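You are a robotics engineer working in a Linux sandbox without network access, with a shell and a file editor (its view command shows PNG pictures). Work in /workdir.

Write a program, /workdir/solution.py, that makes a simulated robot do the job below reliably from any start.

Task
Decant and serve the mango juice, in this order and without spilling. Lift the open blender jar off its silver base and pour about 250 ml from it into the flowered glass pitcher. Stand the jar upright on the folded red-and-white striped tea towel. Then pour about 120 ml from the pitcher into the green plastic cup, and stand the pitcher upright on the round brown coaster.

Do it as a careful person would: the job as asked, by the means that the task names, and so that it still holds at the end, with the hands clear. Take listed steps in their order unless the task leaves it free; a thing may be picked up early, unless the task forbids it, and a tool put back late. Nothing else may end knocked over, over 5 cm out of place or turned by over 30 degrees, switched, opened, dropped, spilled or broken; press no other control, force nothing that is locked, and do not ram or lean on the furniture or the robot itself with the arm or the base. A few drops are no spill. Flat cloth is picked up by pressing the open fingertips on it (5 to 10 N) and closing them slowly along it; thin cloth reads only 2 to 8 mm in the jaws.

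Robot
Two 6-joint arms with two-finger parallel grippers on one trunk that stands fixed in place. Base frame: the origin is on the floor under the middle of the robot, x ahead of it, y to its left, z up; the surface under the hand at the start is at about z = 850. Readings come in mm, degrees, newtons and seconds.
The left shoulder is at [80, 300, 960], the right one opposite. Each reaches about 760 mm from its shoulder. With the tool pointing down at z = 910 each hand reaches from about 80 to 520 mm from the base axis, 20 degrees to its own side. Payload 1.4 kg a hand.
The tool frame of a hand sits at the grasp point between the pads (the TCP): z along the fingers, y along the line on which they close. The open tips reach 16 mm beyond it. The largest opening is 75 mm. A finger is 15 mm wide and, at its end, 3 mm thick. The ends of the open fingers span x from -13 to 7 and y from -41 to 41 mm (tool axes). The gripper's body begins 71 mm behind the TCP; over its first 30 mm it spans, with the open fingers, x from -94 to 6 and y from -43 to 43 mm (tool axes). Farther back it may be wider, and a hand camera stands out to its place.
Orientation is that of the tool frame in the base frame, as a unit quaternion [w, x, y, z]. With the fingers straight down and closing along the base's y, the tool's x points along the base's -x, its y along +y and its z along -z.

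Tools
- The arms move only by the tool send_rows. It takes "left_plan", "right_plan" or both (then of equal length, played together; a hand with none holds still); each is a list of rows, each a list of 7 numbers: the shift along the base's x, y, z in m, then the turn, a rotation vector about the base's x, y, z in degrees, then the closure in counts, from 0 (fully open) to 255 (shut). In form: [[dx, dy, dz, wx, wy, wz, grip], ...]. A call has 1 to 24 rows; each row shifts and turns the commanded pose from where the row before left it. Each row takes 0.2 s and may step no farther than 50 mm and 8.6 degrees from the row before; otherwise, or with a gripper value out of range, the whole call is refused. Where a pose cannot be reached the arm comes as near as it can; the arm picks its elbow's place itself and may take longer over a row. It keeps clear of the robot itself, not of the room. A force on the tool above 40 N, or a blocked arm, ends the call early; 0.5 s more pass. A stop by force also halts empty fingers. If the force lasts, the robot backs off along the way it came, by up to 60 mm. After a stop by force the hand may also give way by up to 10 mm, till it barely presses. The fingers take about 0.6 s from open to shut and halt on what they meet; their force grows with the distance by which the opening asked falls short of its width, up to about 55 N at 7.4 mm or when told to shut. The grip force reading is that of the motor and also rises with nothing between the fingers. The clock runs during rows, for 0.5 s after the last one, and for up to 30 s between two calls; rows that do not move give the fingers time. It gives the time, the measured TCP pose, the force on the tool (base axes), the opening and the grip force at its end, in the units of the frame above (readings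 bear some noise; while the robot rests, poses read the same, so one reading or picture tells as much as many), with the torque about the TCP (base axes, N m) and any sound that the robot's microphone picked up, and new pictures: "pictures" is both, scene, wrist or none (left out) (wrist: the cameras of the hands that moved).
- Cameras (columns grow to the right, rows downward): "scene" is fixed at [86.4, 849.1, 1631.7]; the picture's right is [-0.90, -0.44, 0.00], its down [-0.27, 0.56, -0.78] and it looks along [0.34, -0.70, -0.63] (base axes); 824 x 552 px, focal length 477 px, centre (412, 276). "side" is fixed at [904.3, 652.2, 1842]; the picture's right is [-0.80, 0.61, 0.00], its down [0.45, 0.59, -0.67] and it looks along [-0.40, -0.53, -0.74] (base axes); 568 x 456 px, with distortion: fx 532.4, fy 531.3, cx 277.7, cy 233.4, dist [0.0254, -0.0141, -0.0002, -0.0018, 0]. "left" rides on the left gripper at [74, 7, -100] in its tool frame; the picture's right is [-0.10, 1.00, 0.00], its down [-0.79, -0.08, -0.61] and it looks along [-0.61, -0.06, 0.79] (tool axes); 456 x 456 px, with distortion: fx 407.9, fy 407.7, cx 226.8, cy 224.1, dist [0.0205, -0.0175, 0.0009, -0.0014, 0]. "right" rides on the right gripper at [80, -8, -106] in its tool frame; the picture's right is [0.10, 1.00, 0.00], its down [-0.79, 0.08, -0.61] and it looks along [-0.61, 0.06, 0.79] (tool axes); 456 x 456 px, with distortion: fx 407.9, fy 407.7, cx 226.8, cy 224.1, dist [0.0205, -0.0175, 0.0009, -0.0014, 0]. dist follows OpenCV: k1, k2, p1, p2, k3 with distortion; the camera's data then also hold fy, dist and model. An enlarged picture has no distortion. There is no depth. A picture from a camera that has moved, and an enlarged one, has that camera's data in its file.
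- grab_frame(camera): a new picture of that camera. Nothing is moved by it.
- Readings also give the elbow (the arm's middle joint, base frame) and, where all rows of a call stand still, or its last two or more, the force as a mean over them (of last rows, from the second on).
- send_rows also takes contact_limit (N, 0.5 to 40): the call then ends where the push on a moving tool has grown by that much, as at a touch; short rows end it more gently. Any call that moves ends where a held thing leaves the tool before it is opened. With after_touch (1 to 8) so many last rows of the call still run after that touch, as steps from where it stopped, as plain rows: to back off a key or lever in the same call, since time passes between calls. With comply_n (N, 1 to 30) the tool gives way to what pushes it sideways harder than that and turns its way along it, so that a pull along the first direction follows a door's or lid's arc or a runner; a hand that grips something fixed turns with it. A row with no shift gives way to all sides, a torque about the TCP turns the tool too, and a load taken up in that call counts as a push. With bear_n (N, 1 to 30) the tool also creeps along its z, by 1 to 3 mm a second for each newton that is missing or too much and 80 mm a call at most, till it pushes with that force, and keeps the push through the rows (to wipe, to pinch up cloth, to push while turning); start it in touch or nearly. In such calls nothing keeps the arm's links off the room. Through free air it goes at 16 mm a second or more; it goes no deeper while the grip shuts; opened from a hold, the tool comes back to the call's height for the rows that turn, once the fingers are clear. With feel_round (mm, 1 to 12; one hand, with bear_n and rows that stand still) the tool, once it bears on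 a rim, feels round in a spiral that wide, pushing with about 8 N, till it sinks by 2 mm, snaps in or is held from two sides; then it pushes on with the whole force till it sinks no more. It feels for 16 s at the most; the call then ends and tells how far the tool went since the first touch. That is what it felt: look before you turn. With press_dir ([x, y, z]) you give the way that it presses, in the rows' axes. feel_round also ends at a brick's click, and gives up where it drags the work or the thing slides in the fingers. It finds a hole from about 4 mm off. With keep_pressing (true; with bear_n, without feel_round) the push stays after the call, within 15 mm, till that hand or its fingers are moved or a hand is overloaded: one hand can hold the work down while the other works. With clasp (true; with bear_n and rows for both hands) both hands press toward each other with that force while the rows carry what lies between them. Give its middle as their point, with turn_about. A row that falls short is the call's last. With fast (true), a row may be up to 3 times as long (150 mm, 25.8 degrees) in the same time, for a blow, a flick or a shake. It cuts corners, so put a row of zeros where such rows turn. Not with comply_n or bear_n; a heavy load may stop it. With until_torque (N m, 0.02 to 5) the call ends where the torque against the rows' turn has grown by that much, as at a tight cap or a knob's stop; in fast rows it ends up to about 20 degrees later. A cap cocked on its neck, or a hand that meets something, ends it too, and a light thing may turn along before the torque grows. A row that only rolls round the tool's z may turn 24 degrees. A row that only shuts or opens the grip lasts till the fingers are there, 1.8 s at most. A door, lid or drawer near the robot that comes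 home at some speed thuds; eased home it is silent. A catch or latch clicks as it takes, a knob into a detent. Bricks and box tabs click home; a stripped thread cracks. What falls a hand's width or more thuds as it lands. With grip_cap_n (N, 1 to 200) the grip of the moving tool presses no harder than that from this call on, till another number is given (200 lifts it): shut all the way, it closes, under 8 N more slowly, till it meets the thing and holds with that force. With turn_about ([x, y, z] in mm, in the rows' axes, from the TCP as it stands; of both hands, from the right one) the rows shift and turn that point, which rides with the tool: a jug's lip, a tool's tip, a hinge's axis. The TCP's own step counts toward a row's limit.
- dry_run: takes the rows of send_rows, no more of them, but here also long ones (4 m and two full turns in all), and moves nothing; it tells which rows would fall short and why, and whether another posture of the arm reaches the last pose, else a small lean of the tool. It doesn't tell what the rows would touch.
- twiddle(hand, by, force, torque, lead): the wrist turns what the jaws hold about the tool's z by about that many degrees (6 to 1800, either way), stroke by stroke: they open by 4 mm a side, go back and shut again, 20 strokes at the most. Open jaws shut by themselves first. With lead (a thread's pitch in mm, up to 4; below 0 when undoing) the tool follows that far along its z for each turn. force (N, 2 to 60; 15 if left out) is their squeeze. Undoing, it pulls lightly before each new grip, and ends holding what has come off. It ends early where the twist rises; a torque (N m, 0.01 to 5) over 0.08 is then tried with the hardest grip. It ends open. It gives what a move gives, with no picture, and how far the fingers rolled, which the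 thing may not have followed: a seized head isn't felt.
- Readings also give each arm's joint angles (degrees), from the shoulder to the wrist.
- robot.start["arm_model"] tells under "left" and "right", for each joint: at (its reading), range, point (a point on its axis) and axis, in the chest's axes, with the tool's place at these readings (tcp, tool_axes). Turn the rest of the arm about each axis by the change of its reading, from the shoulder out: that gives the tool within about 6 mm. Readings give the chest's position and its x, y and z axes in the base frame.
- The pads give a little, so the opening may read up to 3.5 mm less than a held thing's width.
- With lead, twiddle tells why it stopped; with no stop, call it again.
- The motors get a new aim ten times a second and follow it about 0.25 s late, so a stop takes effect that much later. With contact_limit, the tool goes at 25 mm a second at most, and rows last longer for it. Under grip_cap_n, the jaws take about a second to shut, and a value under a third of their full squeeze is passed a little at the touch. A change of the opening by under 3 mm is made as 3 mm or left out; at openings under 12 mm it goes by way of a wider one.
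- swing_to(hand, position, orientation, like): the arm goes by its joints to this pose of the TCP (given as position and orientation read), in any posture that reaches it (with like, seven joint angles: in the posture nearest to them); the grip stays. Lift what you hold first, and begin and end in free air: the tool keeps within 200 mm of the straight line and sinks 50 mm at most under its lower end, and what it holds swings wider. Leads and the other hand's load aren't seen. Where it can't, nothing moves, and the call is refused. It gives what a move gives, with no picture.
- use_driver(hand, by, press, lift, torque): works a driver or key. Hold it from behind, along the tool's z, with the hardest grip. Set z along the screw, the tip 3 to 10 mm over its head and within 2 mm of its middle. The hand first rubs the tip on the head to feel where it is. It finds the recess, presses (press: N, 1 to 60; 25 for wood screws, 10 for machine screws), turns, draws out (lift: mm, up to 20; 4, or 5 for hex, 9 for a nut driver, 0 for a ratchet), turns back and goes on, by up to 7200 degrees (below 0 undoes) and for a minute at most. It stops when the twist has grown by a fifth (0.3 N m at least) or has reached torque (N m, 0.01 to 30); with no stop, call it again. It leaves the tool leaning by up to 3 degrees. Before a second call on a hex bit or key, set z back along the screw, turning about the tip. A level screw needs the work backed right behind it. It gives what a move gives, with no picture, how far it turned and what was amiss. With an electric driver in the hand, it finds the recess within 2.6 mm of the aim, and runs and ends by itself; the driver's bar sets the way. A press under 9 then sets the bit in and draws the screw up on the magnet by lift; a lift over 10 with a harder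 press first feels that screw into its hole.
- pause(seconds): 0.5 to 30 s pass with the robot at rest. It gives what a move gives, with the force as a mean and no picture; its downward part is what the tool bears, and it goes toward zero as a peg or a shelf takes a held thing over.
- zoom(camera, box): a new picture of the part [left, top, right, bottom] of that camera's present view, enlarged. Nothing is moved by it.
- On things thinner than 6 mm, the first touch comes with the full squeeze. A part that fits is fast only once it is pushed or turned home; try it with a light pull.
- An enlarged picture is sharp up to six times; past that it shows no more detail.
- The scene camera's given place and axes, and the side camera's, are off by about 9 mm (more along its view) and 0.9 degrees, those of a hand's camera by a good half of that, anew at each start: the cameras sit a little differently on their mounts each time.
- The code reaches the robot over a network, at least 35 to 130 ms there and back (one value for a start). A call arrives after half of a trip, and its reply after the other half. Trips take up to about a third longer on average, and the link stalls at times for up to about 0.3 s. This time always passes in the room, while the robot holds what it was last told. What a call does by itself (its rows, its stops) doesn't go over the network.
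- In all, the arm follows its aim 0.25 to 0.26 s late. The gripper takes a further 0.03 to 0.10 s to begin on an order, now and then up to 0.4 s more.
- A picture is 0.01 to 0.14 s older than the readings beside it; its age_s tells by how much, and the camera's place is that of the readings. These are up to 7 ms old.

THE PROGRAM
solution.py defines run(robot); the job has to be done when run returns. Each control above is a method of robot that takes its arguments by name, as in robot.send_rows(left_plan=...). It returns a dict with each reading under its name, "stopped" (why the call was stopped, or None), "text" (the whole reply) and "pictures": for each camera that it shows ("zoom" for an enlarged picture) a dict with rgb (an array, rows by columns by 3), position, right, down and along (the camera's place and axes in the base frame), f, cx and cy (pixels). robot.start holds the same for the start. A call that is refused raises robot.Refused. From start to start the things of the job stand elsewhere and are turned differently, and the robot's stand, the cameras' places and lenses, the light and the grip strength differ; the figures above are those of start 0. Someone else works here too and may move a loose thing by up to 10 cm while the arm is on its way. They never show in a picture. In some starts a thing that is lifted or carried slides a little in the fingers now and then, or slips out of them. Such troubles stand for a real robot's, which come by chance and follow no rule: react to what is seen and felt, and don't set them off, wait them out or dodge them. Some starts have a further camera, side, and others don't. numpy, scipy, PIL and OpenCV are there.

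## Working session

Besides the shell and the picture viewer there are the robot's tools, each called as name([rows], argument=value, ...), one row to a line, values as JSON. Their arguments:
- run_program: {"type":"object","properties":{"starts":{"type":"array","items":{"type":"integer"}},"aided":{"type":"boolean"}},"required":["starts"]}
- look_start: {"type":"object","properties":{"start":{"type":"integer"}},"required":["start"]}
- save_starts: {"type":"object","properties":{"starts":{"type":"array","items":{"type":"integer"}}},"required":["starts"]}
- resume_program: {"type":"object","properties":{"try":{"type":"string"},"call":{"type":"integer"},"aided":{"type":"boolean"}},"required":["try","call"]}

Start 0 reads:
time_s: 0.0
left_position: [397.6, 298.2, 885.3]
left_orientation: [0.001, 0.004, 1.0, -0.001]
left_force: [0.1, 0.2, 0.1]
left_moment: [-0.05, 0.05, -0.02]
left_gripper_width: 75.0
left_grip_force: 0.1
left_joint angles: [0.3, 26.7, 0.0, 93.2, 60.0, 89.9, -0.2]
left_elbow: [199.1, 299.0, 1196.1]
right_position: [397.3, -299.7, 884.2]
right_orientation: [0.001, -0.004, 1.0, -0.003]
right_force: [-0.8, -0.3, -0.1]
right_moment: [0.01, 0.0, -0.01]
right_gripper_width: 75.0
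right_grip_force: 0.1
right_joint angles: [0.3, 26.7, 0.0, 93.4, 59.7, 90.4, -0.2]
right_elbow: [198.9, -298.8, 1196.0]
chest position: [0.2, 0.1, 959.9]
chest axes: [[1.0, 0.0, 0.0], [0.0, 1.0, 0.0], [0.0, 0.0, 1.0]]
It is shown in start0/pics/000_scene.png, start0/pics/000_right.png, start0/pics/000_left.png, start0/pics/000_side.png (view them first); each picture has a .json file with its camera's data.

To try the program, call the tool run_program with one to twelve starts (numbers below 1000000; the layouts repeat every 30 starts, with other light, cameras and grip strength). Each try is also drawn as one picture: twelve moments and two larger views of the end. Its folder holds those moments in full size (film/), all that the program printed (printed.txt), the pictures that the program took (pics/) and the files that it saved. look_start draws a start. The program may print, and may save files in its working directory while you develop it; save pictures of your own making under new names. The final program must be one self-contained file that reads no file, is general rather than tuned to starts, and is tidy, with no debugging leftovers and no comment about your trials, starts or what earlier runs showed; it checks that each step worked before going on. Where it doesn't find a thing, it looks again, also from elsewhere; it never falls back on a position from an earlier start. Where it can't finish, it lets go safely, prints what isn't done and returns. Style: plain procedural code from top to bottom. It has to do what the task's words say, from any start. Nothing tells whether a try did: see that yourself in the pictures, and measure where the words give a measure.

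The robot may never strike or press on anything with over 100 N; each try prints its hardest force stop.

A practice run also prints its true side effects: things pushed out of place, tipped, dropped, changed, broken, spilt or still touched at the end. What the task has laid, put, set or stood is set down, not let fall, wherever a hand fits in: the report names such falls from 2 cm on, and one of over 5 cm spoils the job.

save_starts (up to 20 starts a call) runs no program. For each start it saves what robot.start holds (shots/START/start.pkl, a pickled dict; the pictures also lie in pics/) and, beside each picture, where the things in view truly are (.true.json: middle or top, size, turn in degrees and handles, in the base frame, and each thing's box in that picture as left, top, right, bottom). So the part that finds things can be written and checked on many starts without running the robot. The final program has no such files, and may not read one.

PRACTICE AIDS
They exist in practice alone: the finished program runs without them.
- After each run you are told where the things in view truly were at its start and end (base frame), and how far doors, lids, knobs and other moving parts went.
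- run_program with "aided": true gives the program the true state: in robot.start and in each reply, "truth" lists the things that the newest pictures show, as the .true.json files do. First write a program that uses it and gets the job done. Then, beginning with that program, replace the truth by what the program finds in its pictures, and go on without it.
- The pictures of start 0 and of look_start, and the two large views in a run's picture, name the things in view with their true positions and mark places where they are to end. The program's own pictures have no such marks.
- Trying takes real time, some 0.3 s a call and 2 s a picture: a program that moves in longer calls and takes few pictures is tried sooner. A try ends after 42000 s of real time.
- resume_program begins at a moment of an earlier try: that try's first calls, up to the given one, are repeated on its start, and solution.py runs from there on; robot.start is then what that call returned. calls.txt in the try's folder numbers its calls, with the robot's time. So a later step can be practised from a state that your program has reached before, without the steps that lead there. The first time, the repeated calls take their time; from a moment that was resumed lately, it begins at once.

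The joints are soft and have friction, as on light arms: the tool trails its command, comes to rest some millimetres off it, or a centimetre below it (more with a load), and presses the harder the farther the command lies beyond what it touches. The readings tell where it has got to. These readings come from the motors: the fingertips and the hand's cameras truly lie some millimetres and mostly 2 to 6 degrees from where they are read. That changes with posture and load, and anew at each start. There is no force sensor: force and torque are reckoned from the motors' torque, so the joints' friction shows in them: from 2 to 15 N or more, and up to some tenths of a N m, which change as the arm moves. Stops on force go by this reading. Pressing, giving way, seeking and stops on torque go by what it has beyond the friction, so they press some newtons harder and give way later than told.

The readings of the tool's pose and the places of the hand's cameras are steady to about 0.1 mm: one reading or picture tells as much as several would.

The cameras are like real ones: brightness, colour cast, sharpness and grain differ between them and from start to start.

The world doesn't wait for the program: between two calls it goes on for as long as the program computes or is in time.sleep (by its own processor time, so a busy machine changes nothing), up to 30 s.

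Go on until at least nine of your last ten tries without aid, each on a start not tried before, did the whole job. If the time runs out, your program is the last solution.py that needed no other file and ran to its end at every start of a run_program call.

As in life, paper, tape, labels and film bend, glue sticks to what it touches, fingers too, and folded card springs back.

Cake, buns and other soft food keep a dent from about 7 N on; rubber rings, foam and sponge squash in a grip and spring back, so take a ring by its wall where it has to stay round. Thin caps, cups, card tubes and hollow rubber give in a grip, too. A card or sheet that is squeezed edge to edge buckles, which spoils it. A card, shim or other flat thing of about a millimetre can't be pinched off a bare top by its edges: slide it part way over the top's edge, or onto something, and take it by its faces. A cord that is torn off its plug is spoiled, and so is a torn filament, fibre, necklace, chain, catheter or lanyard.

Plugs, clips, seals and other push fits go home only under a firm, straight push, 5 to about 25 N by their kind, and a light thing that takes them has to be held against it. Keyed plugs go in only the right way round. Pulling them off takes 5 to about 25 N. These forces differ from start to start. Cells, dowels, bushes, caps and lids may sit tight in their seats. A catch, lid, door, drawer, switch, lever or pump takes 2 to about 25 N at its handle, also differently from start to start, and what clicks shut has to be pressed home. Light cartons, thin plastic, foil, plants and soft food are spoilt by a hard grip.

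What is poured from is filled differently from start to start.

```bash
cd /workdir; ls -laR . | head -50; for f in start0/pics/*.json; do echo $f; cat $f; echo; done; nproc; free -g; python3 -c "import cv2, scipy, numpy; print(cv2.__version__, scipy.__version__, numpy.__version__)"; pip list 2>/dev/null | head -50
```

```text
.:
total 16
drwxr-xr-x  4 agent agent 4096 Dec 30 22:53 .
drwxr-xr-x 22 root  root  4096 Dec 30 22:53 ..
drwxr-xr-x  2 agent agent 4096 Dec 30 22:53 pics
drwxr-xr-x  3 agent agent 4096 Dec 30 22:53 start0

./pics:
total 8
drwxr-xr-x 2 agent agent 4096 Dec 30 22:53 .
drwxr-xr-x 4 agent agent 4096 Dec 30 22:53 ..

./start0:
total 12
drwxr-xr-x 3 agent agent 4096 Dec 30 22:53 .
drwxr-xr-x 4 agent agent 4096 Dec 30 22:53 ..
drwxr-xr-x 2 agent agent 4096 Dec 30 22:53 pics

./start0/pics:
total 1516
drwxr-xr-x 2 agent agent   4096 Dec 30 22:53 .
drwxr-xr-x 3 agent agent   4096 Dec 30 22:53 ..
-rw-r--r-- 1 agent agent    273 Jan  1  1970 000_left.json
-rw-r--r-- 1 agent agent 204942 Jan  1  1970 000_left.png
-rw-r--r-- 1 agent agent    276 Jan  1  1970 000_right.json
-rw-r--r-- 1 agent agent 209283 Jan  1  1970 000_right.png
-rw-r--r-- 1 agent agent    195 Jan  1  1970 000_scene.json
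-rw-r--r-- 1 agent agent 741485 Jan  1  1970 000_scene.png
-rw-r--r-- 1 agent agent    272 Jan  1  1970 000_side.json
-rw-r--r-- 1 agent agent 358055 Jan  1  1970 000_side.png
start0/pics/000_left.json
{"position": [322.2, 306.8, 984.4], "right": [0.1045, 0.9945, -0.0022], "down": [0.785, -0.0811, 0.614], "along": [0.6106, -0.0659, -0.7892], "f": 407.9, "cx": 226.8, "cy": 224.1, "fy": 407.7, "dist": [0.0205, -0.0175, 0.0009, -0.0014, 0], "model": "radial", "age_s": 0.11}
start0/pics/000_right.json
{"position": [317.2, -308.3, 991.1], "right": [-0.1073, 0.9942, -0.0082], "down": [0.7845, 0.0896, 0.6136], "along": [0.6108, 0.0595, -0.7896], "f": 407.9, "cx": 226.8, "cy": 224.1, "fy": 407.7, "dist": [0.0205, -0.0175, 0.0009, -0.0014, 0], "model": "radial", "age_s": 0.125}
start0/pics/000_scene.json
{"position": [86.4, 849.1, 1631.7], "right": [-0.8997, -0.4365, 0.0], "down": [-0.274, 0.5647, -0.7785], "along": [0.3398, -0.7004, -0.6276], "f": 477.4, "cx": 412.0, "cy": 276.0, "age_s": 0.124}
start0/pics/000_side.json
{"position": [904.3, 652.2, 1842.0], "right": [-0.7954, 0.606, 0.0], "down": [0.451, 0.592, -0.668], "along": [-0.4048, -0.5313, -0.7442], "f": 532.4, "cx": 277.7, "cy": 233.4, "fy": 531.3, "dist": [0.0254, -0.0141, -0.0002, -0.0018, 0], "model": "radial", "age_s": 0.132}
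2
               total        used        free      shared  buff/cache   available
Mem:               3           0           3           0           0           3
Swap:              0           0           0
4.12.0 1.16.1 2.3.5
```

View /workdir/start0/pics/000_scene.png

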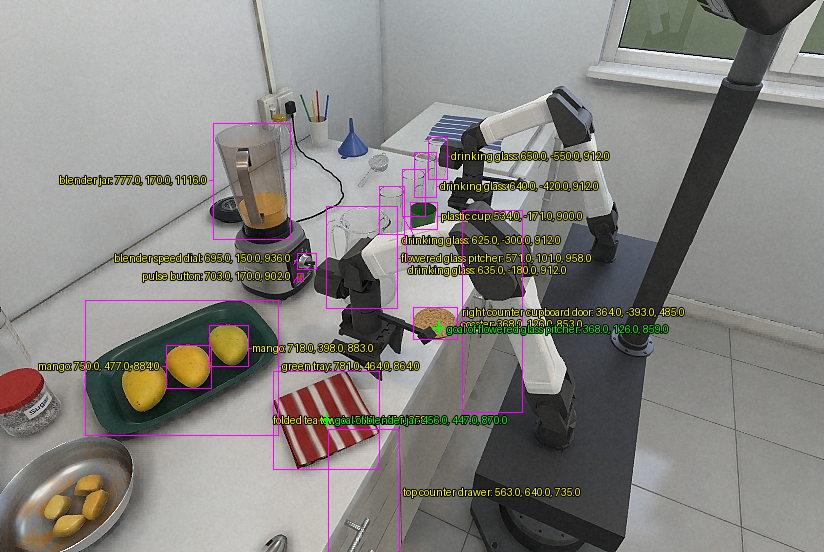

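View /workdir/start0/pics/000_right.png

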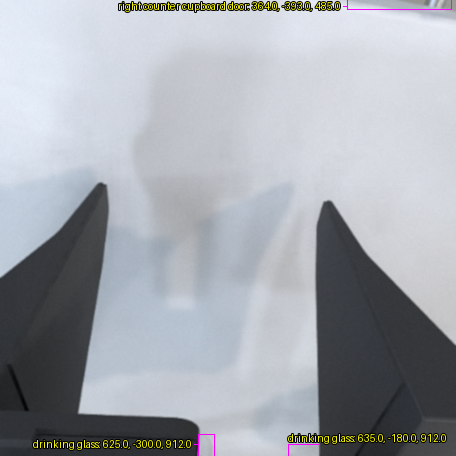

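View /workdir/start0/pics/000_left.png

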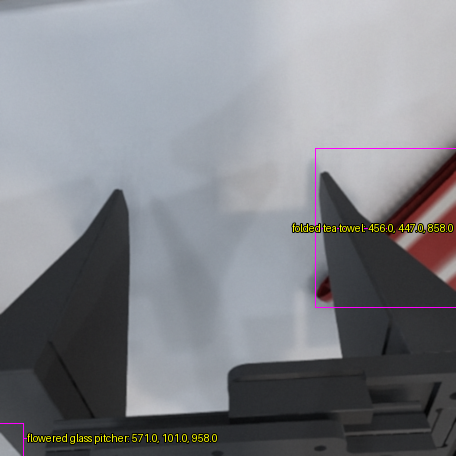

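View /workdir/start0/pics/000_side.png

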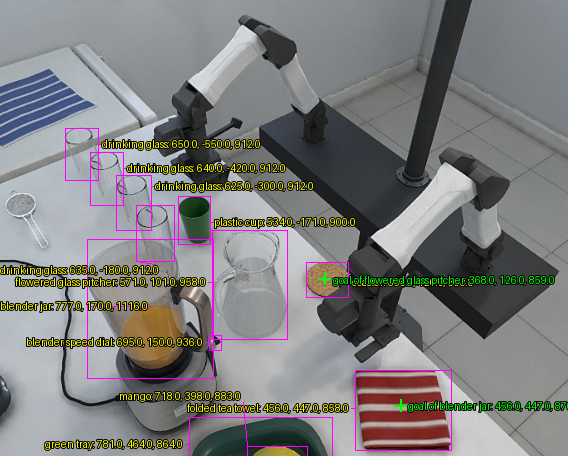

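save_starts(starts=[0,1,2,3,4,5,6,7,8,9,10,11,12,13,14,15,16,17,18,19])

```text
shots/0: start.pkl, pics/000_scene.true.json, pics/000_right.true.json, pics/000_left.true.json, pics/000_side.true.json
shots/1: start.pkl, pics/000_scene.true.json, pics/000_right.true.json, pics/000_left.true.json, pics/000_side.true.json
shots/2: start.pkl, pics/000_scene.true.json, pics/000_right.true.json, pics/000_left.true.json, pics/000_side.true.json
shots/3: start.pkl, pics/000_scene.true.json, pics/000_right.true.json, pics/000_left.true.json, pics/000_side.true.json
shots/4: start.pkl, pics/000_scene.true.json, pics/000_right.true.json, pics/000_left.true.json, pics/000_side.true.json
shots/5: start.pkl, pics/000_scene.true.json, pics/000_right.true.json, pics/000_left.true.json, pics/000_side.true.json
shots/6: start.pkl, pics/000_scene.true.json, pics/000_right.true.json, pics/000_left.true.json, pics/000_side.true.json
shots/7: start.pkl, pics/000_scene.true.json, pics/000_right.true.json, pics/000_left.true.json, pics/000_side.true.json
shots/8: start.pkl, pics/000_scene.true.json, pics/000_right.true.json, pics/000_left.true.json, pics/000_side.true.json
shots/9: start.pkl, pics/000_scene.true.json, pics/000_right.true.json, pics/000_left.true.json, pics/000_side.true.json
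shots/10: start.pkl, pics/000_scene.true.json, pics/000_right.true.json, pics/000_left.true.json, pics/000_side.true.json
shots/11: start.pkl, pics/000_scene.true.json, pics/000_right.true.json, pics/000_left.true.json, pics/000_side.true.json
shots/12: start.pkl, pics/000_scene.true.json, pics/000_right.true.json, pics/000_left.true.json, pics/000_side.true.json
shots/13: start.pkl, pics/000_scene.true.json, pics/000_right.true.json, pics/000_left.true.json, pics/000_side.true.json
shots/14: start.pkl, pics/000_scene.true.json, pics/000_right.true.json, pics/000_left.true.json, pics/000_side.true.json
shots/15: start.pkl, pics/000_scene.true.json, pics/000_right.true.json, pics/000_left.true.json, pics/000_side.true.json
shots/16: start.pkl, pics/000_scene.true.json, pics/000_right.true.json, pics/000_left.true.json, pics/000_side.true.json
shots/17: start.pkl, pics/000_scene.true.json, pics/000_right.true.json, pics/000_left.true.json, pics/000_side.true.json
shots/18: start.pkl, pics/000_scene.true.json, pics/000_right.true.json, pics/000_left.true.json, pics/000_side.true.json
shots/19: start.pkl, pics/000_scene.true.json, pics/000_right.true.json, pics/000_left.true.json, pics/000_side.true.json
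```

save_starts(starts=[20,21,22,23,24,25,26,27,28,29])

```text
shots/20: start.pkl, pics/000_scene.true.json, pics/000_right.true.json, pics/000_left.true.json, pics/000_side.true.json
shots/21: start.pkl, pics/000_scene.true.json, pics/000_right.true.json, pics/000_left.true.json, pics/000_side.true.json
shots/22: start.pkl, pics/000_scene.true.json, pics/000_right.true.json, pics/000_left.true.json, pics/000_side.true.json
shots/23: start.pkl, pics/000_scene.true.json, pics/000_right.true.json, pics/000_left.true.json, pics/000_side.true.json
shots/24: start.pkl, pics/000_scene.true.json, pics/000_right.true.json, pics/000_left.true.json, pics/000_side.true.json
shots/25: start.pkl, pics/000_scene.true.json, pics/000_right.true.json, pics/000_left.true.json, pics/000_side.true.json
shots/26: start.pkl, pics/000_scene.true.json, pics/000_right.true.json, pics/000_left.true.json, pics/000_side.true.json
shots/27: start.pkl, pics/000_scene.true.json, pics/000_right.true.json, pics/000_left.true.json, pics/000_side.true.json
shots/28: start.pkl, pics/000_scene.true.json, pics/000_right.true.json, pics/000_left.true.json, pics/000_side.true.json
shots/29: start.pkl, pics/000_scene.true.json, pics/000_right.true.json, pics/000_left.true.json, pics/000_side.true.json
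```

```bash
cd /workdir; ls shots/0 shots/0/pics; cat shots/0/pics/000_scene.true.json; echo; python3 -c "
import pickle,pprint
d=pickle.load(open('shots/0/start.pkl','rb'))
for k,v in d.items():
    if k=='pictures':
        for c,p in v.items(): print(c,{a:(b if a!='rgb' else b.shape) for a,b in p.items()})
    else: print(k); pprint.pprint(v,width=200)
"; python3 --version; which gcc g++ cc; python3 -c "import torch"; python3 -c "import sklearn";  python3 -c "import matplotlib"; python3 -c "import numba"; python3 -c "import mujoco"
```

```text
shots/0:
pics
start.pkl

shots/0/pics:
000_left.json
000_left.png
000_left.true.json
000_right.json
000_right.png
000_right.true.json
000_scene.json
000_scene.png
000_scene.true.json
000_side.json
000_side.png
000_side.true.json
{"time_s": 0.0, "things": [{"name": "blender jar", "centre": [777.0, 170.0, 1116.0], "size": [176.0, 124.0, 232.0], "yaw": 123.0, "tilt": 0, "foot_top_z": [1000.0, 1232.0], "handles": [[733.0, 238.0, 1150.0]], "box": [213, 122, 290, 239]}, {"name": "flowered glass pitcher", "centre": [571.0, 101.0, 958.0], "size": [169.0, 136.0, 216.0], "yaw": 5.0, "tilt": 0, "foot_top_z": [850.0, 1066.0], "handles": [[645.0, 108.0, 990.0]], "box": [326, 206, 397, 308]}, {"name": "folded tea towel", "centre": [456.0, 447.0, 858.0], "size": [158.0, 164.0, 17.0], "yaw": -127.0, "tilt": 0, "foot_top_z": [849.0, 867.0], "box": [273, 371, 379, 469]}, {"name": "plastic cup", "centre": [534.0, -171.0, 900.0], "size": [74.0, 72.0, 100.0], "yaw": 37.0, "tilt": 0, "foot_top_z": [850.0, 950.0], "box": [410, 202, 437, 229]}, {"name": "coaster", "centre": [368.0, 126.0, 853.0], "size": [100.0, 100.0, 6.0], "yaw": 5.0, "tilt": 0, "foot_top_z": [850.0, 856.0], "box": [413, 307, 457, 339]}, {"name": "drinking glass", "centre": [625.0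, -300.0, 912.0], "size": [68.0, 66.0, 125.0], "yaw": -70.0, "tilt": 0, "foot_top_z": [850.0, 975.0], "box": [402, 169, 425, 216]}, {"name": "drinking glass", "centre": [635.0, -180.0, 912.0], "size": [68.0, 66.0, 125.0], "yaw": -90.0, "tilt": 0, "foot_top_z": [850.0, 975.0], "box": [379, 186, 404, 234]}, {"name": "drinking glass", "centre": [640.0, -420.0, 912.0], "size": [68.0, 66.0, 125.0], "yaw": -50.0, "tilt": 0, "foot_top_z": [850.0, 975.0], "box": [414, 152, 436, 197]}, {"name": "pulse button", "centre": [703.0, 170.0, 902.0], "handles": [[700.0, 170.0, 902.0]], "moves": "slides", "axis": [1.0, 0.0, 0.0], "now": -0.0, "shut_open": [0.0, 3.0], "box": [297, 273, 303, 281]}, {"name": "blender speed dial", "centre": [695.0, 150.0, 936.0], "handles": [[684.0, 150.0, 936.0]], "moves": "turns", "axis": [1.0, 0.0, 0.0], "pivot": [706.0, 150.0, 936.0], "now": 0.0, "shut_open": [0.0, 120.0], "box": [297, 253, 316, 269]}, {"name": "mango", "centre": [718.0, 398.0, 883.0], "size": [106.0, 72.0, 58.0], "yaw": -28.0, "tilt": 0, "foot_top_z": [854.0, 912.0], "box": [209, 325, 248, 366]}, {"name": "drinking glass", "centre": [650.0, -550.0, 912.0], "size": [68.0, 66.0, 125.0], "yaw": -30.0, "tilt": 0, "foot_top_z": [850.0, 975.0], "box": [428, 137, 447, 179]}, {"name": "mango", "centre": [750.0, 477.0, 884.0], "size": [108.0, 74.0, 60.0], "yaw": -20.0, "tilt": 0, "foot_top_z": [854.0, 914.0], "box": [166, 345, 211, 388]}, {"name": "top counter drawer", "centre": [563.0, 640.0, 735.0], "handles": [[317.0, 640.0, 752.0]], "moves": "slides", "axis": [-1.0, 0.0, 0.0], "now": 0.0, "shut_open": [0.0, 475.0], "box": [328, 429, 399, 552]}, {"name": "right counter cupboard door", "centre": [364.0, -393.0, 485.0], "handles": [[317.0, -196.0, 697.0]], "moves": "turns", "axis": [0.0, 0.0, 1.0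], "pivot": [355.0, -636.0, 484.0], "now": 0.0, "shut_open": [0.0, 108.0], "box": [462, 210, 522, 412]}, {"name": "green tray", "centre": [781.0, 464.0, 864.0], "size": [350.0, 250.0, 29.0], "yaw": -115.0, "tilt": 0, "foot_top_z": [850.0, 879.0], "box": [85, 300, 278, 435]}]}
stopped
None
text
('time_s: 0.0\n'
 'left_position: [397.6, 298.2, 885.3]\n'
 'left_orientation: [0.001, 0.004, 1.0, -0.001]\n'
 'left_force: [0.1, 0.2, 0.1]\n'
 'left_moment: [-0.05, 0.05, -0.02]\n'
 'left_gripper_width: 75.0\n'
 'left_grip_force: 0.1\n'
 'left_joint angles: [0.3, 26.7, 0.0, 93.2, 60.0, 89.9, -0.2]\n'
 'left_elbow: [199.1, 299.0, 1196.1]\n'
 'right_position: [397.3, -299.7, 884.2]\n'
 'right_orientation: [0.001, -0.004, 1.0, -0.003]\n'
 'right_force: [-0.8, -0.3, -0.1]\n'
 'right_moment: [0.01, 0.0, -0.01]\n'
 'right_gripper_width: 75.0\n'
 'right_grip_force: 0.1\n'
 'right_joint angles: [0.3, 26.7, 0.0, 93.4, 59.7, 90.4, -0.2]\n'
 'right_elbow: [198.9, -298.8, 1196.0]\n'
 'chest position: [0.2, 0.1, 959.9]\n'
 'chest axes: [[1.0, 0.0, 0.0], [0.0, 1.0, 0.0], [0.0, 0.0, 1.0]]')
time_s
0.0
left_position
[397.6, 298.2, 885.3]
left_orientation
[0.001, 0.004, 1.0, -0.001]
left_force
[0.1, 0.2, 0.1]
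left_moment
[-0.05, 0.05, -0.02]
left_gripper_width
75.0
left_grip_force
0.1
left_joint angles
[0.3, 26.7, 0.0, 93.2, 60.0, 89.9, -0.2]
left_elbow
[199.1, 299.0, 1196.1]
right_position
[397.3, -299.7, 884.2]
right_orientation
[0.001, -0.004, 1.0, -0.003]
right_force
[-0.8, -0.3, -0.1]
right_moment
[0.01, 0.0, -0.01]
right_gripper_width
75.0
right_grip_force
0.1
right_joint angles
[0.3, 26.7, 0.0, 93.4, 59.7, 90.4, -0.2]
right_elbow
[198.9, -298.8, 1196.0]
chest position
[0.2, 0.1, 959.9]
chest axes
[[1.0, 0.0, 0.0], [0.0, 1.0, 0.0], [0.0, 0.0, 1.0]]
scene {'position': array([  86.4,  849.1, 1631.7]), 'right': array([-0.8997, -0.4365,  0.    ]), 'down': array([-0.274 ,  0.5647, -0.7785]), 'along': array([ 0.3398, -0.7004, -0.6276]), 'f': 477.4, 'cx': 412.0, 'cy': 276.0, 'age_s': 0.124, 'rgb': (552, 824, 3)}
right {'position': array([ 317.2, -308.3,  991.1]), 'right': array([-0.1073,  0.9942, -0.0082]), 'down': array([0.7845, 0.0896, 0.6136]), 'along': array([ 0.6108,  0.0595, -0.7896]), 'f': 407.9, 'cx': 226.8, 'cy': 224.1, 'fy': 407.7, 'dist': array([ 0.0205, -0.0175,  0.0009, -0.0014,  0.    ]), 'model': 'radial', 'age_s': 0.125, 'rgb': (456, 456, 3)}
left {'position': array([322.2, 306.8, 984.4]), 'right': array([ 0.1045,  0.9945, -0.0022]), 'down': array([ 0.785 , -0.0811,  0.614 ]), 'along': array([ 0.6106, -0.0659, -0.7892]), 'f': 407.9, 'cx': 226.8, 'cy': 224.1, 'fy': 407.7, 'dist': array([ 0.0205, -0.0175,  0.0009, -0.0014,  0.    ]), 'model': 'radial', 'age_s': 0.11, 'rgb': (456, 456, 3)}
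side {'position': array([ 904.3,  652.2, 1842. ]), 'right': array([-0.7954,  0.606 ,  0.    ]), 'down': array([ 0.451,  0.592, -0.668]), 'along': array([-0.4048, -0.5313, -0.7442]), 'f': 532.4, 'cx': 277.7, 'cy': 233.4, 'fy': 531.3, 'dist': array([ 0.0254, -0.0141, -0.0002, -0.0018,  0.    ]), 'model': 'radial', 'age_s': 0.132, 'rgb': (456, 568, 3)}
arm_model
{'left': {'at': [0.29, 26.73, 0.0, 93.19, 59.96, 89.92, -0.22],
          'axis': [[0.0, 0.0, -1.0], [0.005, 1.0, 0.0], [0.0, 0.0, 0.0], [0.005, 1.0, 0.0], [0.005, 1.0, 0.0], [1.0, -0.005, 0.0021], [-0.0021, 0.0014, 1.0]],
          'point': [[60.0, 300.0, -40.9], [80.0, 299.9, 0.0], [80.0, 299.9, 0.0], [198.7, 299.3, 235.8], [441.0, 298.1, 165.6], [480.7, 297.9, 91.6], [441.2, 298.0, 56.3]],
          'range': [[-148.0, 173.0], [-88.0, 118.0], [0.0, 0.0], [2.0, 175.0], [-88.0, 88.0], [2.0, 178.0], [-118.0, 118.0]],
          'slides': [False, False, False, False, False, False, False],
          'tcp': [397.5, 298.2, -74.8],
          'tool_axes': [[-1.0, 0.0088, -0.0021], [0.0088, 1.0, -0.0014], [0.0021, -0.0014, -1.0]]},
 'right': {'at': [0.28, 26.74, 0.0, 93.38, 59.74, 90.41, -0.18],
           'axis': [[0.0, 0.0, 1.0], [-0.0048, 1.0, 0.0], [0.0, 0.0, 0.0], [-0.0048, 1.0, 0.0], [-0.0048, 1.0, 0.0], [-1.0, -0.0048, -0.0025], [0.0025, -0.0072, -1.0]],
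           'point': [[60.0, -300.0, -40.9], [80.0, -299.9, 0.0], [80.0, -299.9, 0.0], [198.8, -299.3, 235.8], [440.8, -298.1, 164.7], [480.5, -298.0, 90.8], [441.1, -298.4, 55.4]],
           'range': [[-148.0, 173.0], [-88.0, 118.0], [0.0, 0.0], [2.0, 175.0], [-88.0, 88.0], [2.0, 178.0], [-118.0, 118.0]],
           'slides': [False, False, False, False, False, False, False],
           'tcp': [397.4, -299.7, -75.7],
           'tool_axes': [[-1.0, -0.008, -0.0025], [-0.008, 0.9999, -0.0072], [0.0025, -0.0072, -1.0]]}}
Python 3.13.15which: no gcc in (/usr/local/sbin:/usr/local/bin:/usr/sbin:/usr/bin:/sbin:/bin)
which: no g++ in (/usr/local/sbin:/usr/local/bin:/usr/sbin:/usr/bin:/sbin:/bin)
which: no cc in (/usr/local/sbin:/usr/local/bin:/usr/sbin:/usr/bin:/sbin:/bin)
Traceback (most recent call last):
  File "<string>", line 1, in <module>
    import torch
ModuleNotFoundError: No module named 'torch'
Traceback (most recent call last):
  File "<string>", line 1, in <module>
    import sklearn
ModuleNotFoundError: No module named 'sklearn'
Traceback (most recent call last):
  File "<string>", line 1, in <module>
    import matplotlib
ModuleNotFoundError: No module named 'matplotlib'
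Traceback (most recent call last):
  File "<string>", line 1, in <module>
    import numba
ModuleNotFoundError: No module named 'numba'
```

```bash
cd /workdir; cat > tab.py <<'E'
import json,pickle,glob,numpy as np
for s in range(30):
    d=pickle.load(open(f'shots/{s}/start.pkl','rb'))
    T={}
    for f in glob.glob(f'shots/{s}/pics/*.true.json'):
        for t in json.load(open(f))['things']:
            T.setdefault(t['name'],t)
    def g(n):
        t=T.get(n)
        if not t: return 'NONE'
        return f"{[int(x) for x in t['centre']]} y{t.get('yaw'):.0f} "+(f"h{[int(x) for x in t['handles'][0]]}" if 'handles' in t else '')+f" s{[int(x) for x in t['size']]}"
    print(s,'side' in d['pictures'],'J',g('blender jar'),'| P',g('flowered glass pitcher'),'\n     T',g('folded tea towel'),'| C',g('plastic cup'),'| Co',g('coaster'), 'cam',d['pictures']['scene']['position'],d['pictures']['scene']['f'])
E
python3 tab.py
```

```text
0 True J [777, 170, 1116] y123 h[733, 238, 1150] s[176, 124, 232] | P [571, 101, 958] y5 h[645, 108, 990] s[169, 136, 216] 
     T [456, 447, 858] y-127  s[158, 164, 17] | C [534, -171, 900] y37  s[74, 72, 100] | Co [368, 126, 853] y5  s[100, 100, 6] cam [  86.4  849.1 1631.7] 477.4
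1 True J [777, -130, 1116] y123 h[733, -62, 1150] s[176, 124, 232] | P [452, -306, 958] y5 h[526, -298, 990] s[169, 136, 216] 
     T [441, 144, 858] y33  s[158, 164, 17] | C [487, -512, 900] y11  s[74, 72, 100] | Co [420, -113, 853] y-64  s[100, 100, 6] cam [ 262.5 -894.8 1625.2] 575.6
2 True J [777, 170, 1116] y123 h[733, 238, 1150] s[176, 124, 232] | P [624, -30, 958] y171 h[551, -19, 990] s[169, 136, 216] 
     T [476, 364, 858] y11  s[158, 164, 17] | C [432, -190, 900] y91  s[74, 72, 100] | Co [502, 160, 853] y-6  s[100, 100, 6] cam [ 672.3  894.3 1604.2] 527.4
3 True J [777, 220, 1116] y123 h[733, 288, 1150] s[176, 124, 232] | P [539, 72, 958] y101 h[524, 144, 990] s[169, 136, 216] 
     T [469, 348, 858] y93  s[158, 164, 17] | C [535, -108, 900] y-18  s[74, 72, 100] | Co [378, 166, 853] y-175  s[100, 100, 6] cam [ 489.  -957.2 1877.4] 758.3
4 True J [777, 270, 1116] y123 h[733, 338, 1150] s[176, 124, 232] | P [557, 112, 958] y-81 h[569, 39, 990] s[169, 136, 216] 
     T [428, 494, 858] y174  s[158, 164, 17] | C [467, -57, 900] y-27  s[74, 72, 100] | Co [391, 176, 853] y126  s[100, 100, 6] cam [ 950.1  711.1 1830.6] 679.8
5 True J [777, 170, 1116] y123 h[733, 238, 1150] s[176, 124, 232] | P [498, -63, 958] y3 h[572, -60, 990] s[169, 136, 216] 
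     T [456, 451, 858] y132  s[158, 164, 17] | C [441, -214, 900] y-169  s[74, 72, 100] | Co [512, 163, 853] y-77  s[100, 100, 6] cam [ 968.9 -257.  1942.1] 758.3
6 True J [777, 270, 1116] y123 h[733, 338, 1150] s[176, 124, 232] | P [575, 52, 958] y-12 h[647, 36, 990] s[169, 136, 216] 
     T [418, 511, 858] y-108  s[158, 164, 17] | C [458, -98, 900] y-90  s[74, 72, 100] | Co [401, 167, 853] y108  s[100, 100, 6] cam [1063.4  371.  1958.9] 681.6
7 True J [777, 170, 1116] y123 h[733, 238, 1150] s[176, 124, 232] | P [552, -10, 958] y-6 h[625, -18, 990] s[169, 136, 216] 
     T [470, 437, 858] y91  s[158, 164, 17] | C [424, -163, 900] y26  s[74, 72, 100] | Co [376, 127, 853] y108  s[100, 100, 6] cam [  91.6 1391.1 2184.5] 758.3
8 True J [727, 20, 1116] y123 h[683, 88, 1150] s[176, 124, 232] | P [532, -117, 958] y98 h[521, -44, 990] s[169, 136, 216] 
     T [407, 300, 858] y77  s[158, 164, 17] | C [454, -363, 900] y118  s[74, 72, 100] | Co [366, -72, 853] y138  s[100, 100, 6] cam [ 805.4 -668.7 1736.5] 616.4
9 True J [777, 270, 1116] y123 h[733, 338, 1150] s[176, 124, 232] | P [638, 69, 958] y7 h[711, 77, 990] s[169, 136, 216] 
     T [403, 491, 858] y177  s[158, 164, 17] | C [426, -68, 900] y142  s[74, 72, 100] | Co [399, 247, 853] y22  s[100, 100, 6] cam [ -87.4  620.6 1776.6] 493.8
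10 True J [777, 170, 1116] y123 h[733, 238, 1150] s[176, 124, 232] | P [454, 23, 958] y14 h[525, 40, 990] s[169, 136, 216] 
     T [439, 430, 858] y69  s[158, 164, 17] | C [416, -183, 900] y-129  s[74, 72, 100] | Co [470, 181, 853] y-103  s[100, 100, 6] cam [-155.6  986.3 1860.1] 692.0
11 True J [777, 170, 1116] y123 h[733, 238, 1150] s[176, 124, 232] | P [632, -28, 958] y178 h[558, -26, 990] s[169, 136, 216] 
     T [412, 244, 858] y-10  s[158, 164, 17] | C [495, -172, 900] y148  s[74, 72, 100] | Co [422, 57, 853] y2  s[100, 100, 6] cam [ 867.4 -574.4 1723.2] 758.3
12 True J [777, 170, 1116] y123 h[733, 238, 1150] s[176, 124, 232] | P [571, 43, 958] y100 h[558, 116, 990] s[169, 136, 216] 
     T [428, 464, 858] y-29  s[158, 164, 17] | C [428, -70, 900] y-2  s[74, 72, 100] | Co [389, 168, 853] y19  s[100, 100, 6] cam [ 995.6 -178.5 1934.8] 758.3
13 True J [777, 120, 1116] y123 h[733, 188, 1150] s[176, 124, 232] | P [619, -86, 958] y2 h[693, -84, 990] s[169, 136, 216] 
     T [462, 382, 858] y-109  s[158, 164, 17] | C [394, -128, 900] y-125  s[74, 72, 100] | Co [381, 76, 853] y83  s[100, 100, 6] cam [ 950.   700.8 1693. ] 613.3
14 True J [727, 120, 1116] y123 h[683, 188, 1150] s[176, 124, 232] | P [590, -96, 958] y-7 h[663, -105, 990] s[169, 136, 216] 
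     T [398, 307, 858] y-10  s[158, 164, 17] | C [332, -94, 900] y-138  s[74, 72, 100] | Co [332, 98, 853] y-133  s[100, 100, 6] cam [ 970.4 -553.2 1571.7] 676.2
15 True J [777, 170, 1116] y123 h[733, 238, 1150] s[176, 124, 232] | P [557, 67, 958] y94 h[551, 141, 990] s[169, 136, 216] 
     T [437, 422, 858] y130  s[158, 164, 17] | C [455, -190, 900] y-48  s[74, 72, 100] | Co [397, 88, 853] y-90  s[100, 100, 6] cam [1022.2  451.6 1889.6] 750.6
16 True J [777, 270, 1116] y123 h[733, 338, 1150] s[176, 124, 232] | P [561, 213, 958] y-82 h[572, 140, 990] s[169, 136, 216] 
     T [449, 468, 858] y140  s[158, 164, 17] | C [481, -9, 900] y-177  s[74, 72, 100] | Co [400, 196, 853] y175  s[100, 100, 6] cam [1062.1  374.8 1928.5] 689.4
17 True J [777, 170, 1116] y123 h[733, 238, 1150] s[176, 124, 232] | P [681, -36, 958] y-8 h[754, -47, 990] s[169, 136, 216] 
     T [459, 419, 858] y-110  s[158, 164, 17] | C [503, -139, 900] y142  s[74, 72, 100] | Co [420, 171, 853] y44  s[100, 100, 6] cam [1113.1  822.1 2065.6] 758.3
18 True J [777, 120, 1116] y123 h[733, 188, 1150] s[176, 124, 232] | P [589, 16, 958] y-95 h[582, -58, 990] s[169, 136, 216] 
     T [479, 293, 858] y-158  s[158, 164, 17] | C [436, -104, 900] y144  s[74, 72, 100] | Co [394, 33, 853] y-14  s[100, 100, 6] cam [ 691.9  756.1 1672.7] 550.8
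19 True J [777, 220, 1116] y123 h[733, 288, 1150] s[176, 124, 232] | P [555, 178, 958] y19 h[624, 202, 990] s[169, 136, 216] 
     T [473, 483, 858] y160  s[158, 164, 17] | C [429, 16, 900] y91  s[74, 72, 100] | Co [376, 210, 853] y-90  s[100, 100, 6] cam [1062.1 -179.1 1873.2] 758.3
20 True J [777, 370, 1116] y123 h[733, 438, 1150] s[176, 124, 232] | P [550, 195, 958] y-90 h[550, 121, 990] s[169, 136, 216] 
     T [430, 534, 858] y-8  s[158, 164, 17] | C [370, 145, 900] y-143  s[74, 72, 100] | Co [379, 274, 853] y-101  s[100, 100, 6] cam [ 803.1 -401.5 1918.6] 758.3
21 True J [777, 170, 1116] y123 h[733, 238, 1150] s[176, 124, 232] | P [566, -5, 958] y82 h[576, 68, 990] s[169, 136, 216] 
     T [420, 300, 858] y158  s[158, 164, 17] | C [416, -194, 900] y95  s[74, 72, 100] | Co [390, 63, 853] y89  s[100, 100, 6] cam [ -74.1 1869.8 2186.4] 758.3
22 True J [727, -80, 1116] y123 h[683, -12, 1150] s[176, 124, 232] | P [522, -220, 958] y102 h[506, -148, 990] s[169, 136, 216] 
     T [363, 166, 858] y-153  s[158, 164, 17] | C [441, -371, 900] y-179  s[74, 72, 100] | Co [351, -151, 853] y-105  s[100, 100, 6] cam [ 883.6 -460.1 1836.2] 667.6
23 True J [727, 20, 1116] y123 h[683, 88, 1150] s[176, 124, 232] | P [561, -181, 958] y1 h[635, -180, 990] s[169, 136, 216] 
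     T [369, 249, 858] y-19  s[158, 164, 17] | C [371, -235, 900] y-170  s[74, 72, 100] | Co [364, -79, 853] y163  s[100, 100, 6] cam [ 416.1 -611.5 1879.7] 751.1
24 True J [777, 170, 1116] y123 h[733, 238, 1150] s[176, 124, 232] | P [570, 60, 958] y111 h[544, 129, 990] s[169, 136, 216] 
     T [414, 294, 858] y126  s[158, 164, 17] | C [407, -191, 900] y-23  s[74, 72, 100] | Co [392, 94, 853] y131  s[100, 100, 6] cam [-513.   779.6 2249.6] 758.3
25 True J [777, 220, 1116] y123 h[733, 288, 1150] s[176, 124, 232] | P [550, 45, 958] y-90 h[550, -29, 990] s[169, 136, 216] 
     T [454, 403, 858] y127  s[158, 164, 17] | C [434, -148, 900] y-151  s[74, 72, 100] | Co [396, 105, 853] y92  s[100, 100, 6] cam [ 992.1  611.7 1790.6] 697.1
26 True J [777, 170, 1116] y123 h[733, 238, 1150] s[176, 124, 232] | P [563, -28, 958] y-2 h[637, -30, 990] s[169, 136, 216] 
     T [430, 456, 858] y166  s[158, 164, 17] | C [402, -141, 900] y94  s[74, 72, 100] | Co [489, 158, 853] y91  s[100, 100, 6] cam [1023.6  610.4 1844.2] 704.4
27 True J [777, 270, 1116] y123 h[733, 338, 1150] s[176, 124, 232] | P [591, 60, 958] y-173 h[518, 51, 990] s[169, 136, 216] 
     T [413, 502, 858] y-84  s[158, 164, 17] | C [412, -114, 900] y-84  s[74, 72, 100] | Co [386, 259, 853] y-42  s[100, 100, 6] cam [1098.3  -96.9 1909.3] 758.3
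28 True J [777, 170, 1116] y123 h[733, 238, 1150] s[176, 124, 232] | P [570, 48, 958] y-8 h[643, 38, 990] s[169, 136, 216] 
     T [445, 393, 858] y-62  s[158, 164, 17] | C [403, -121, 900] y42  s[74, 72, 100] | Co [393, 140, 853] y-108  s[100, 100, 6] cam [1055.5  660.7 1676.9] 694.1
29 True J [777, -230, 1116] y123 h[733, -162, 1150] s[176, 124, 232] | P [570, -379, 958] y-174 h[496, -386, 990] s[169, 136, 216] 
     T [414, -54, 858] y-163  s[158, 164, 17] | C [394, -607, 900] y-61  s[74, 72, 100] | Co [383, -276, 853] y59  s[100, 100, 6] cam [ 870.  -879.8 2223.8] 758.3
```

```bash
cd /workdir; cat > mont.py <<'E'
import sys,cv2,numpy as np
def mont(files,out,cols=3,w=640):
    ims=[]
    for f in files:
        im=cv2.imread(f) if isinstance(f,str) else f
        if im is None: continue
        im=cv2.resize(im,(w,int(im.shape[0]*w/im.shape[1])),interpolation=cv2.INTER_AREA if im.shape[1]>w else cv2.INTER_CUBIC)
        if isinstance(f,str): cv2.putText(im,f[-30:],(4,14),0,0.45,(0,0,255),1)
        ims.append(im)
    h=max(i.shape[0] for i in ims)
    rows=(len(ims)+cols-1)//cols
    M=np.zeros((rows*h,cols*w,3),np.uint8)
    for k,i in enumerate(ims):
        M[k//cols*h:k//cols*h+i.shape[0],k%cols*w:k%cols*w+w]=i
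    cv2.imwrite(out,M)
if __name__=='__main__':
    mont(sys.argv[4:],sys.argv[1],int(sys.argv[2]),int(sys.argv[3]))
E
mkdir -p v; python3 mont.py v/a.jpg 3 660 shots/{1,2,3,4,5,6,7,8,9}/pics/000_scene.png
```

```text
(no output)
```

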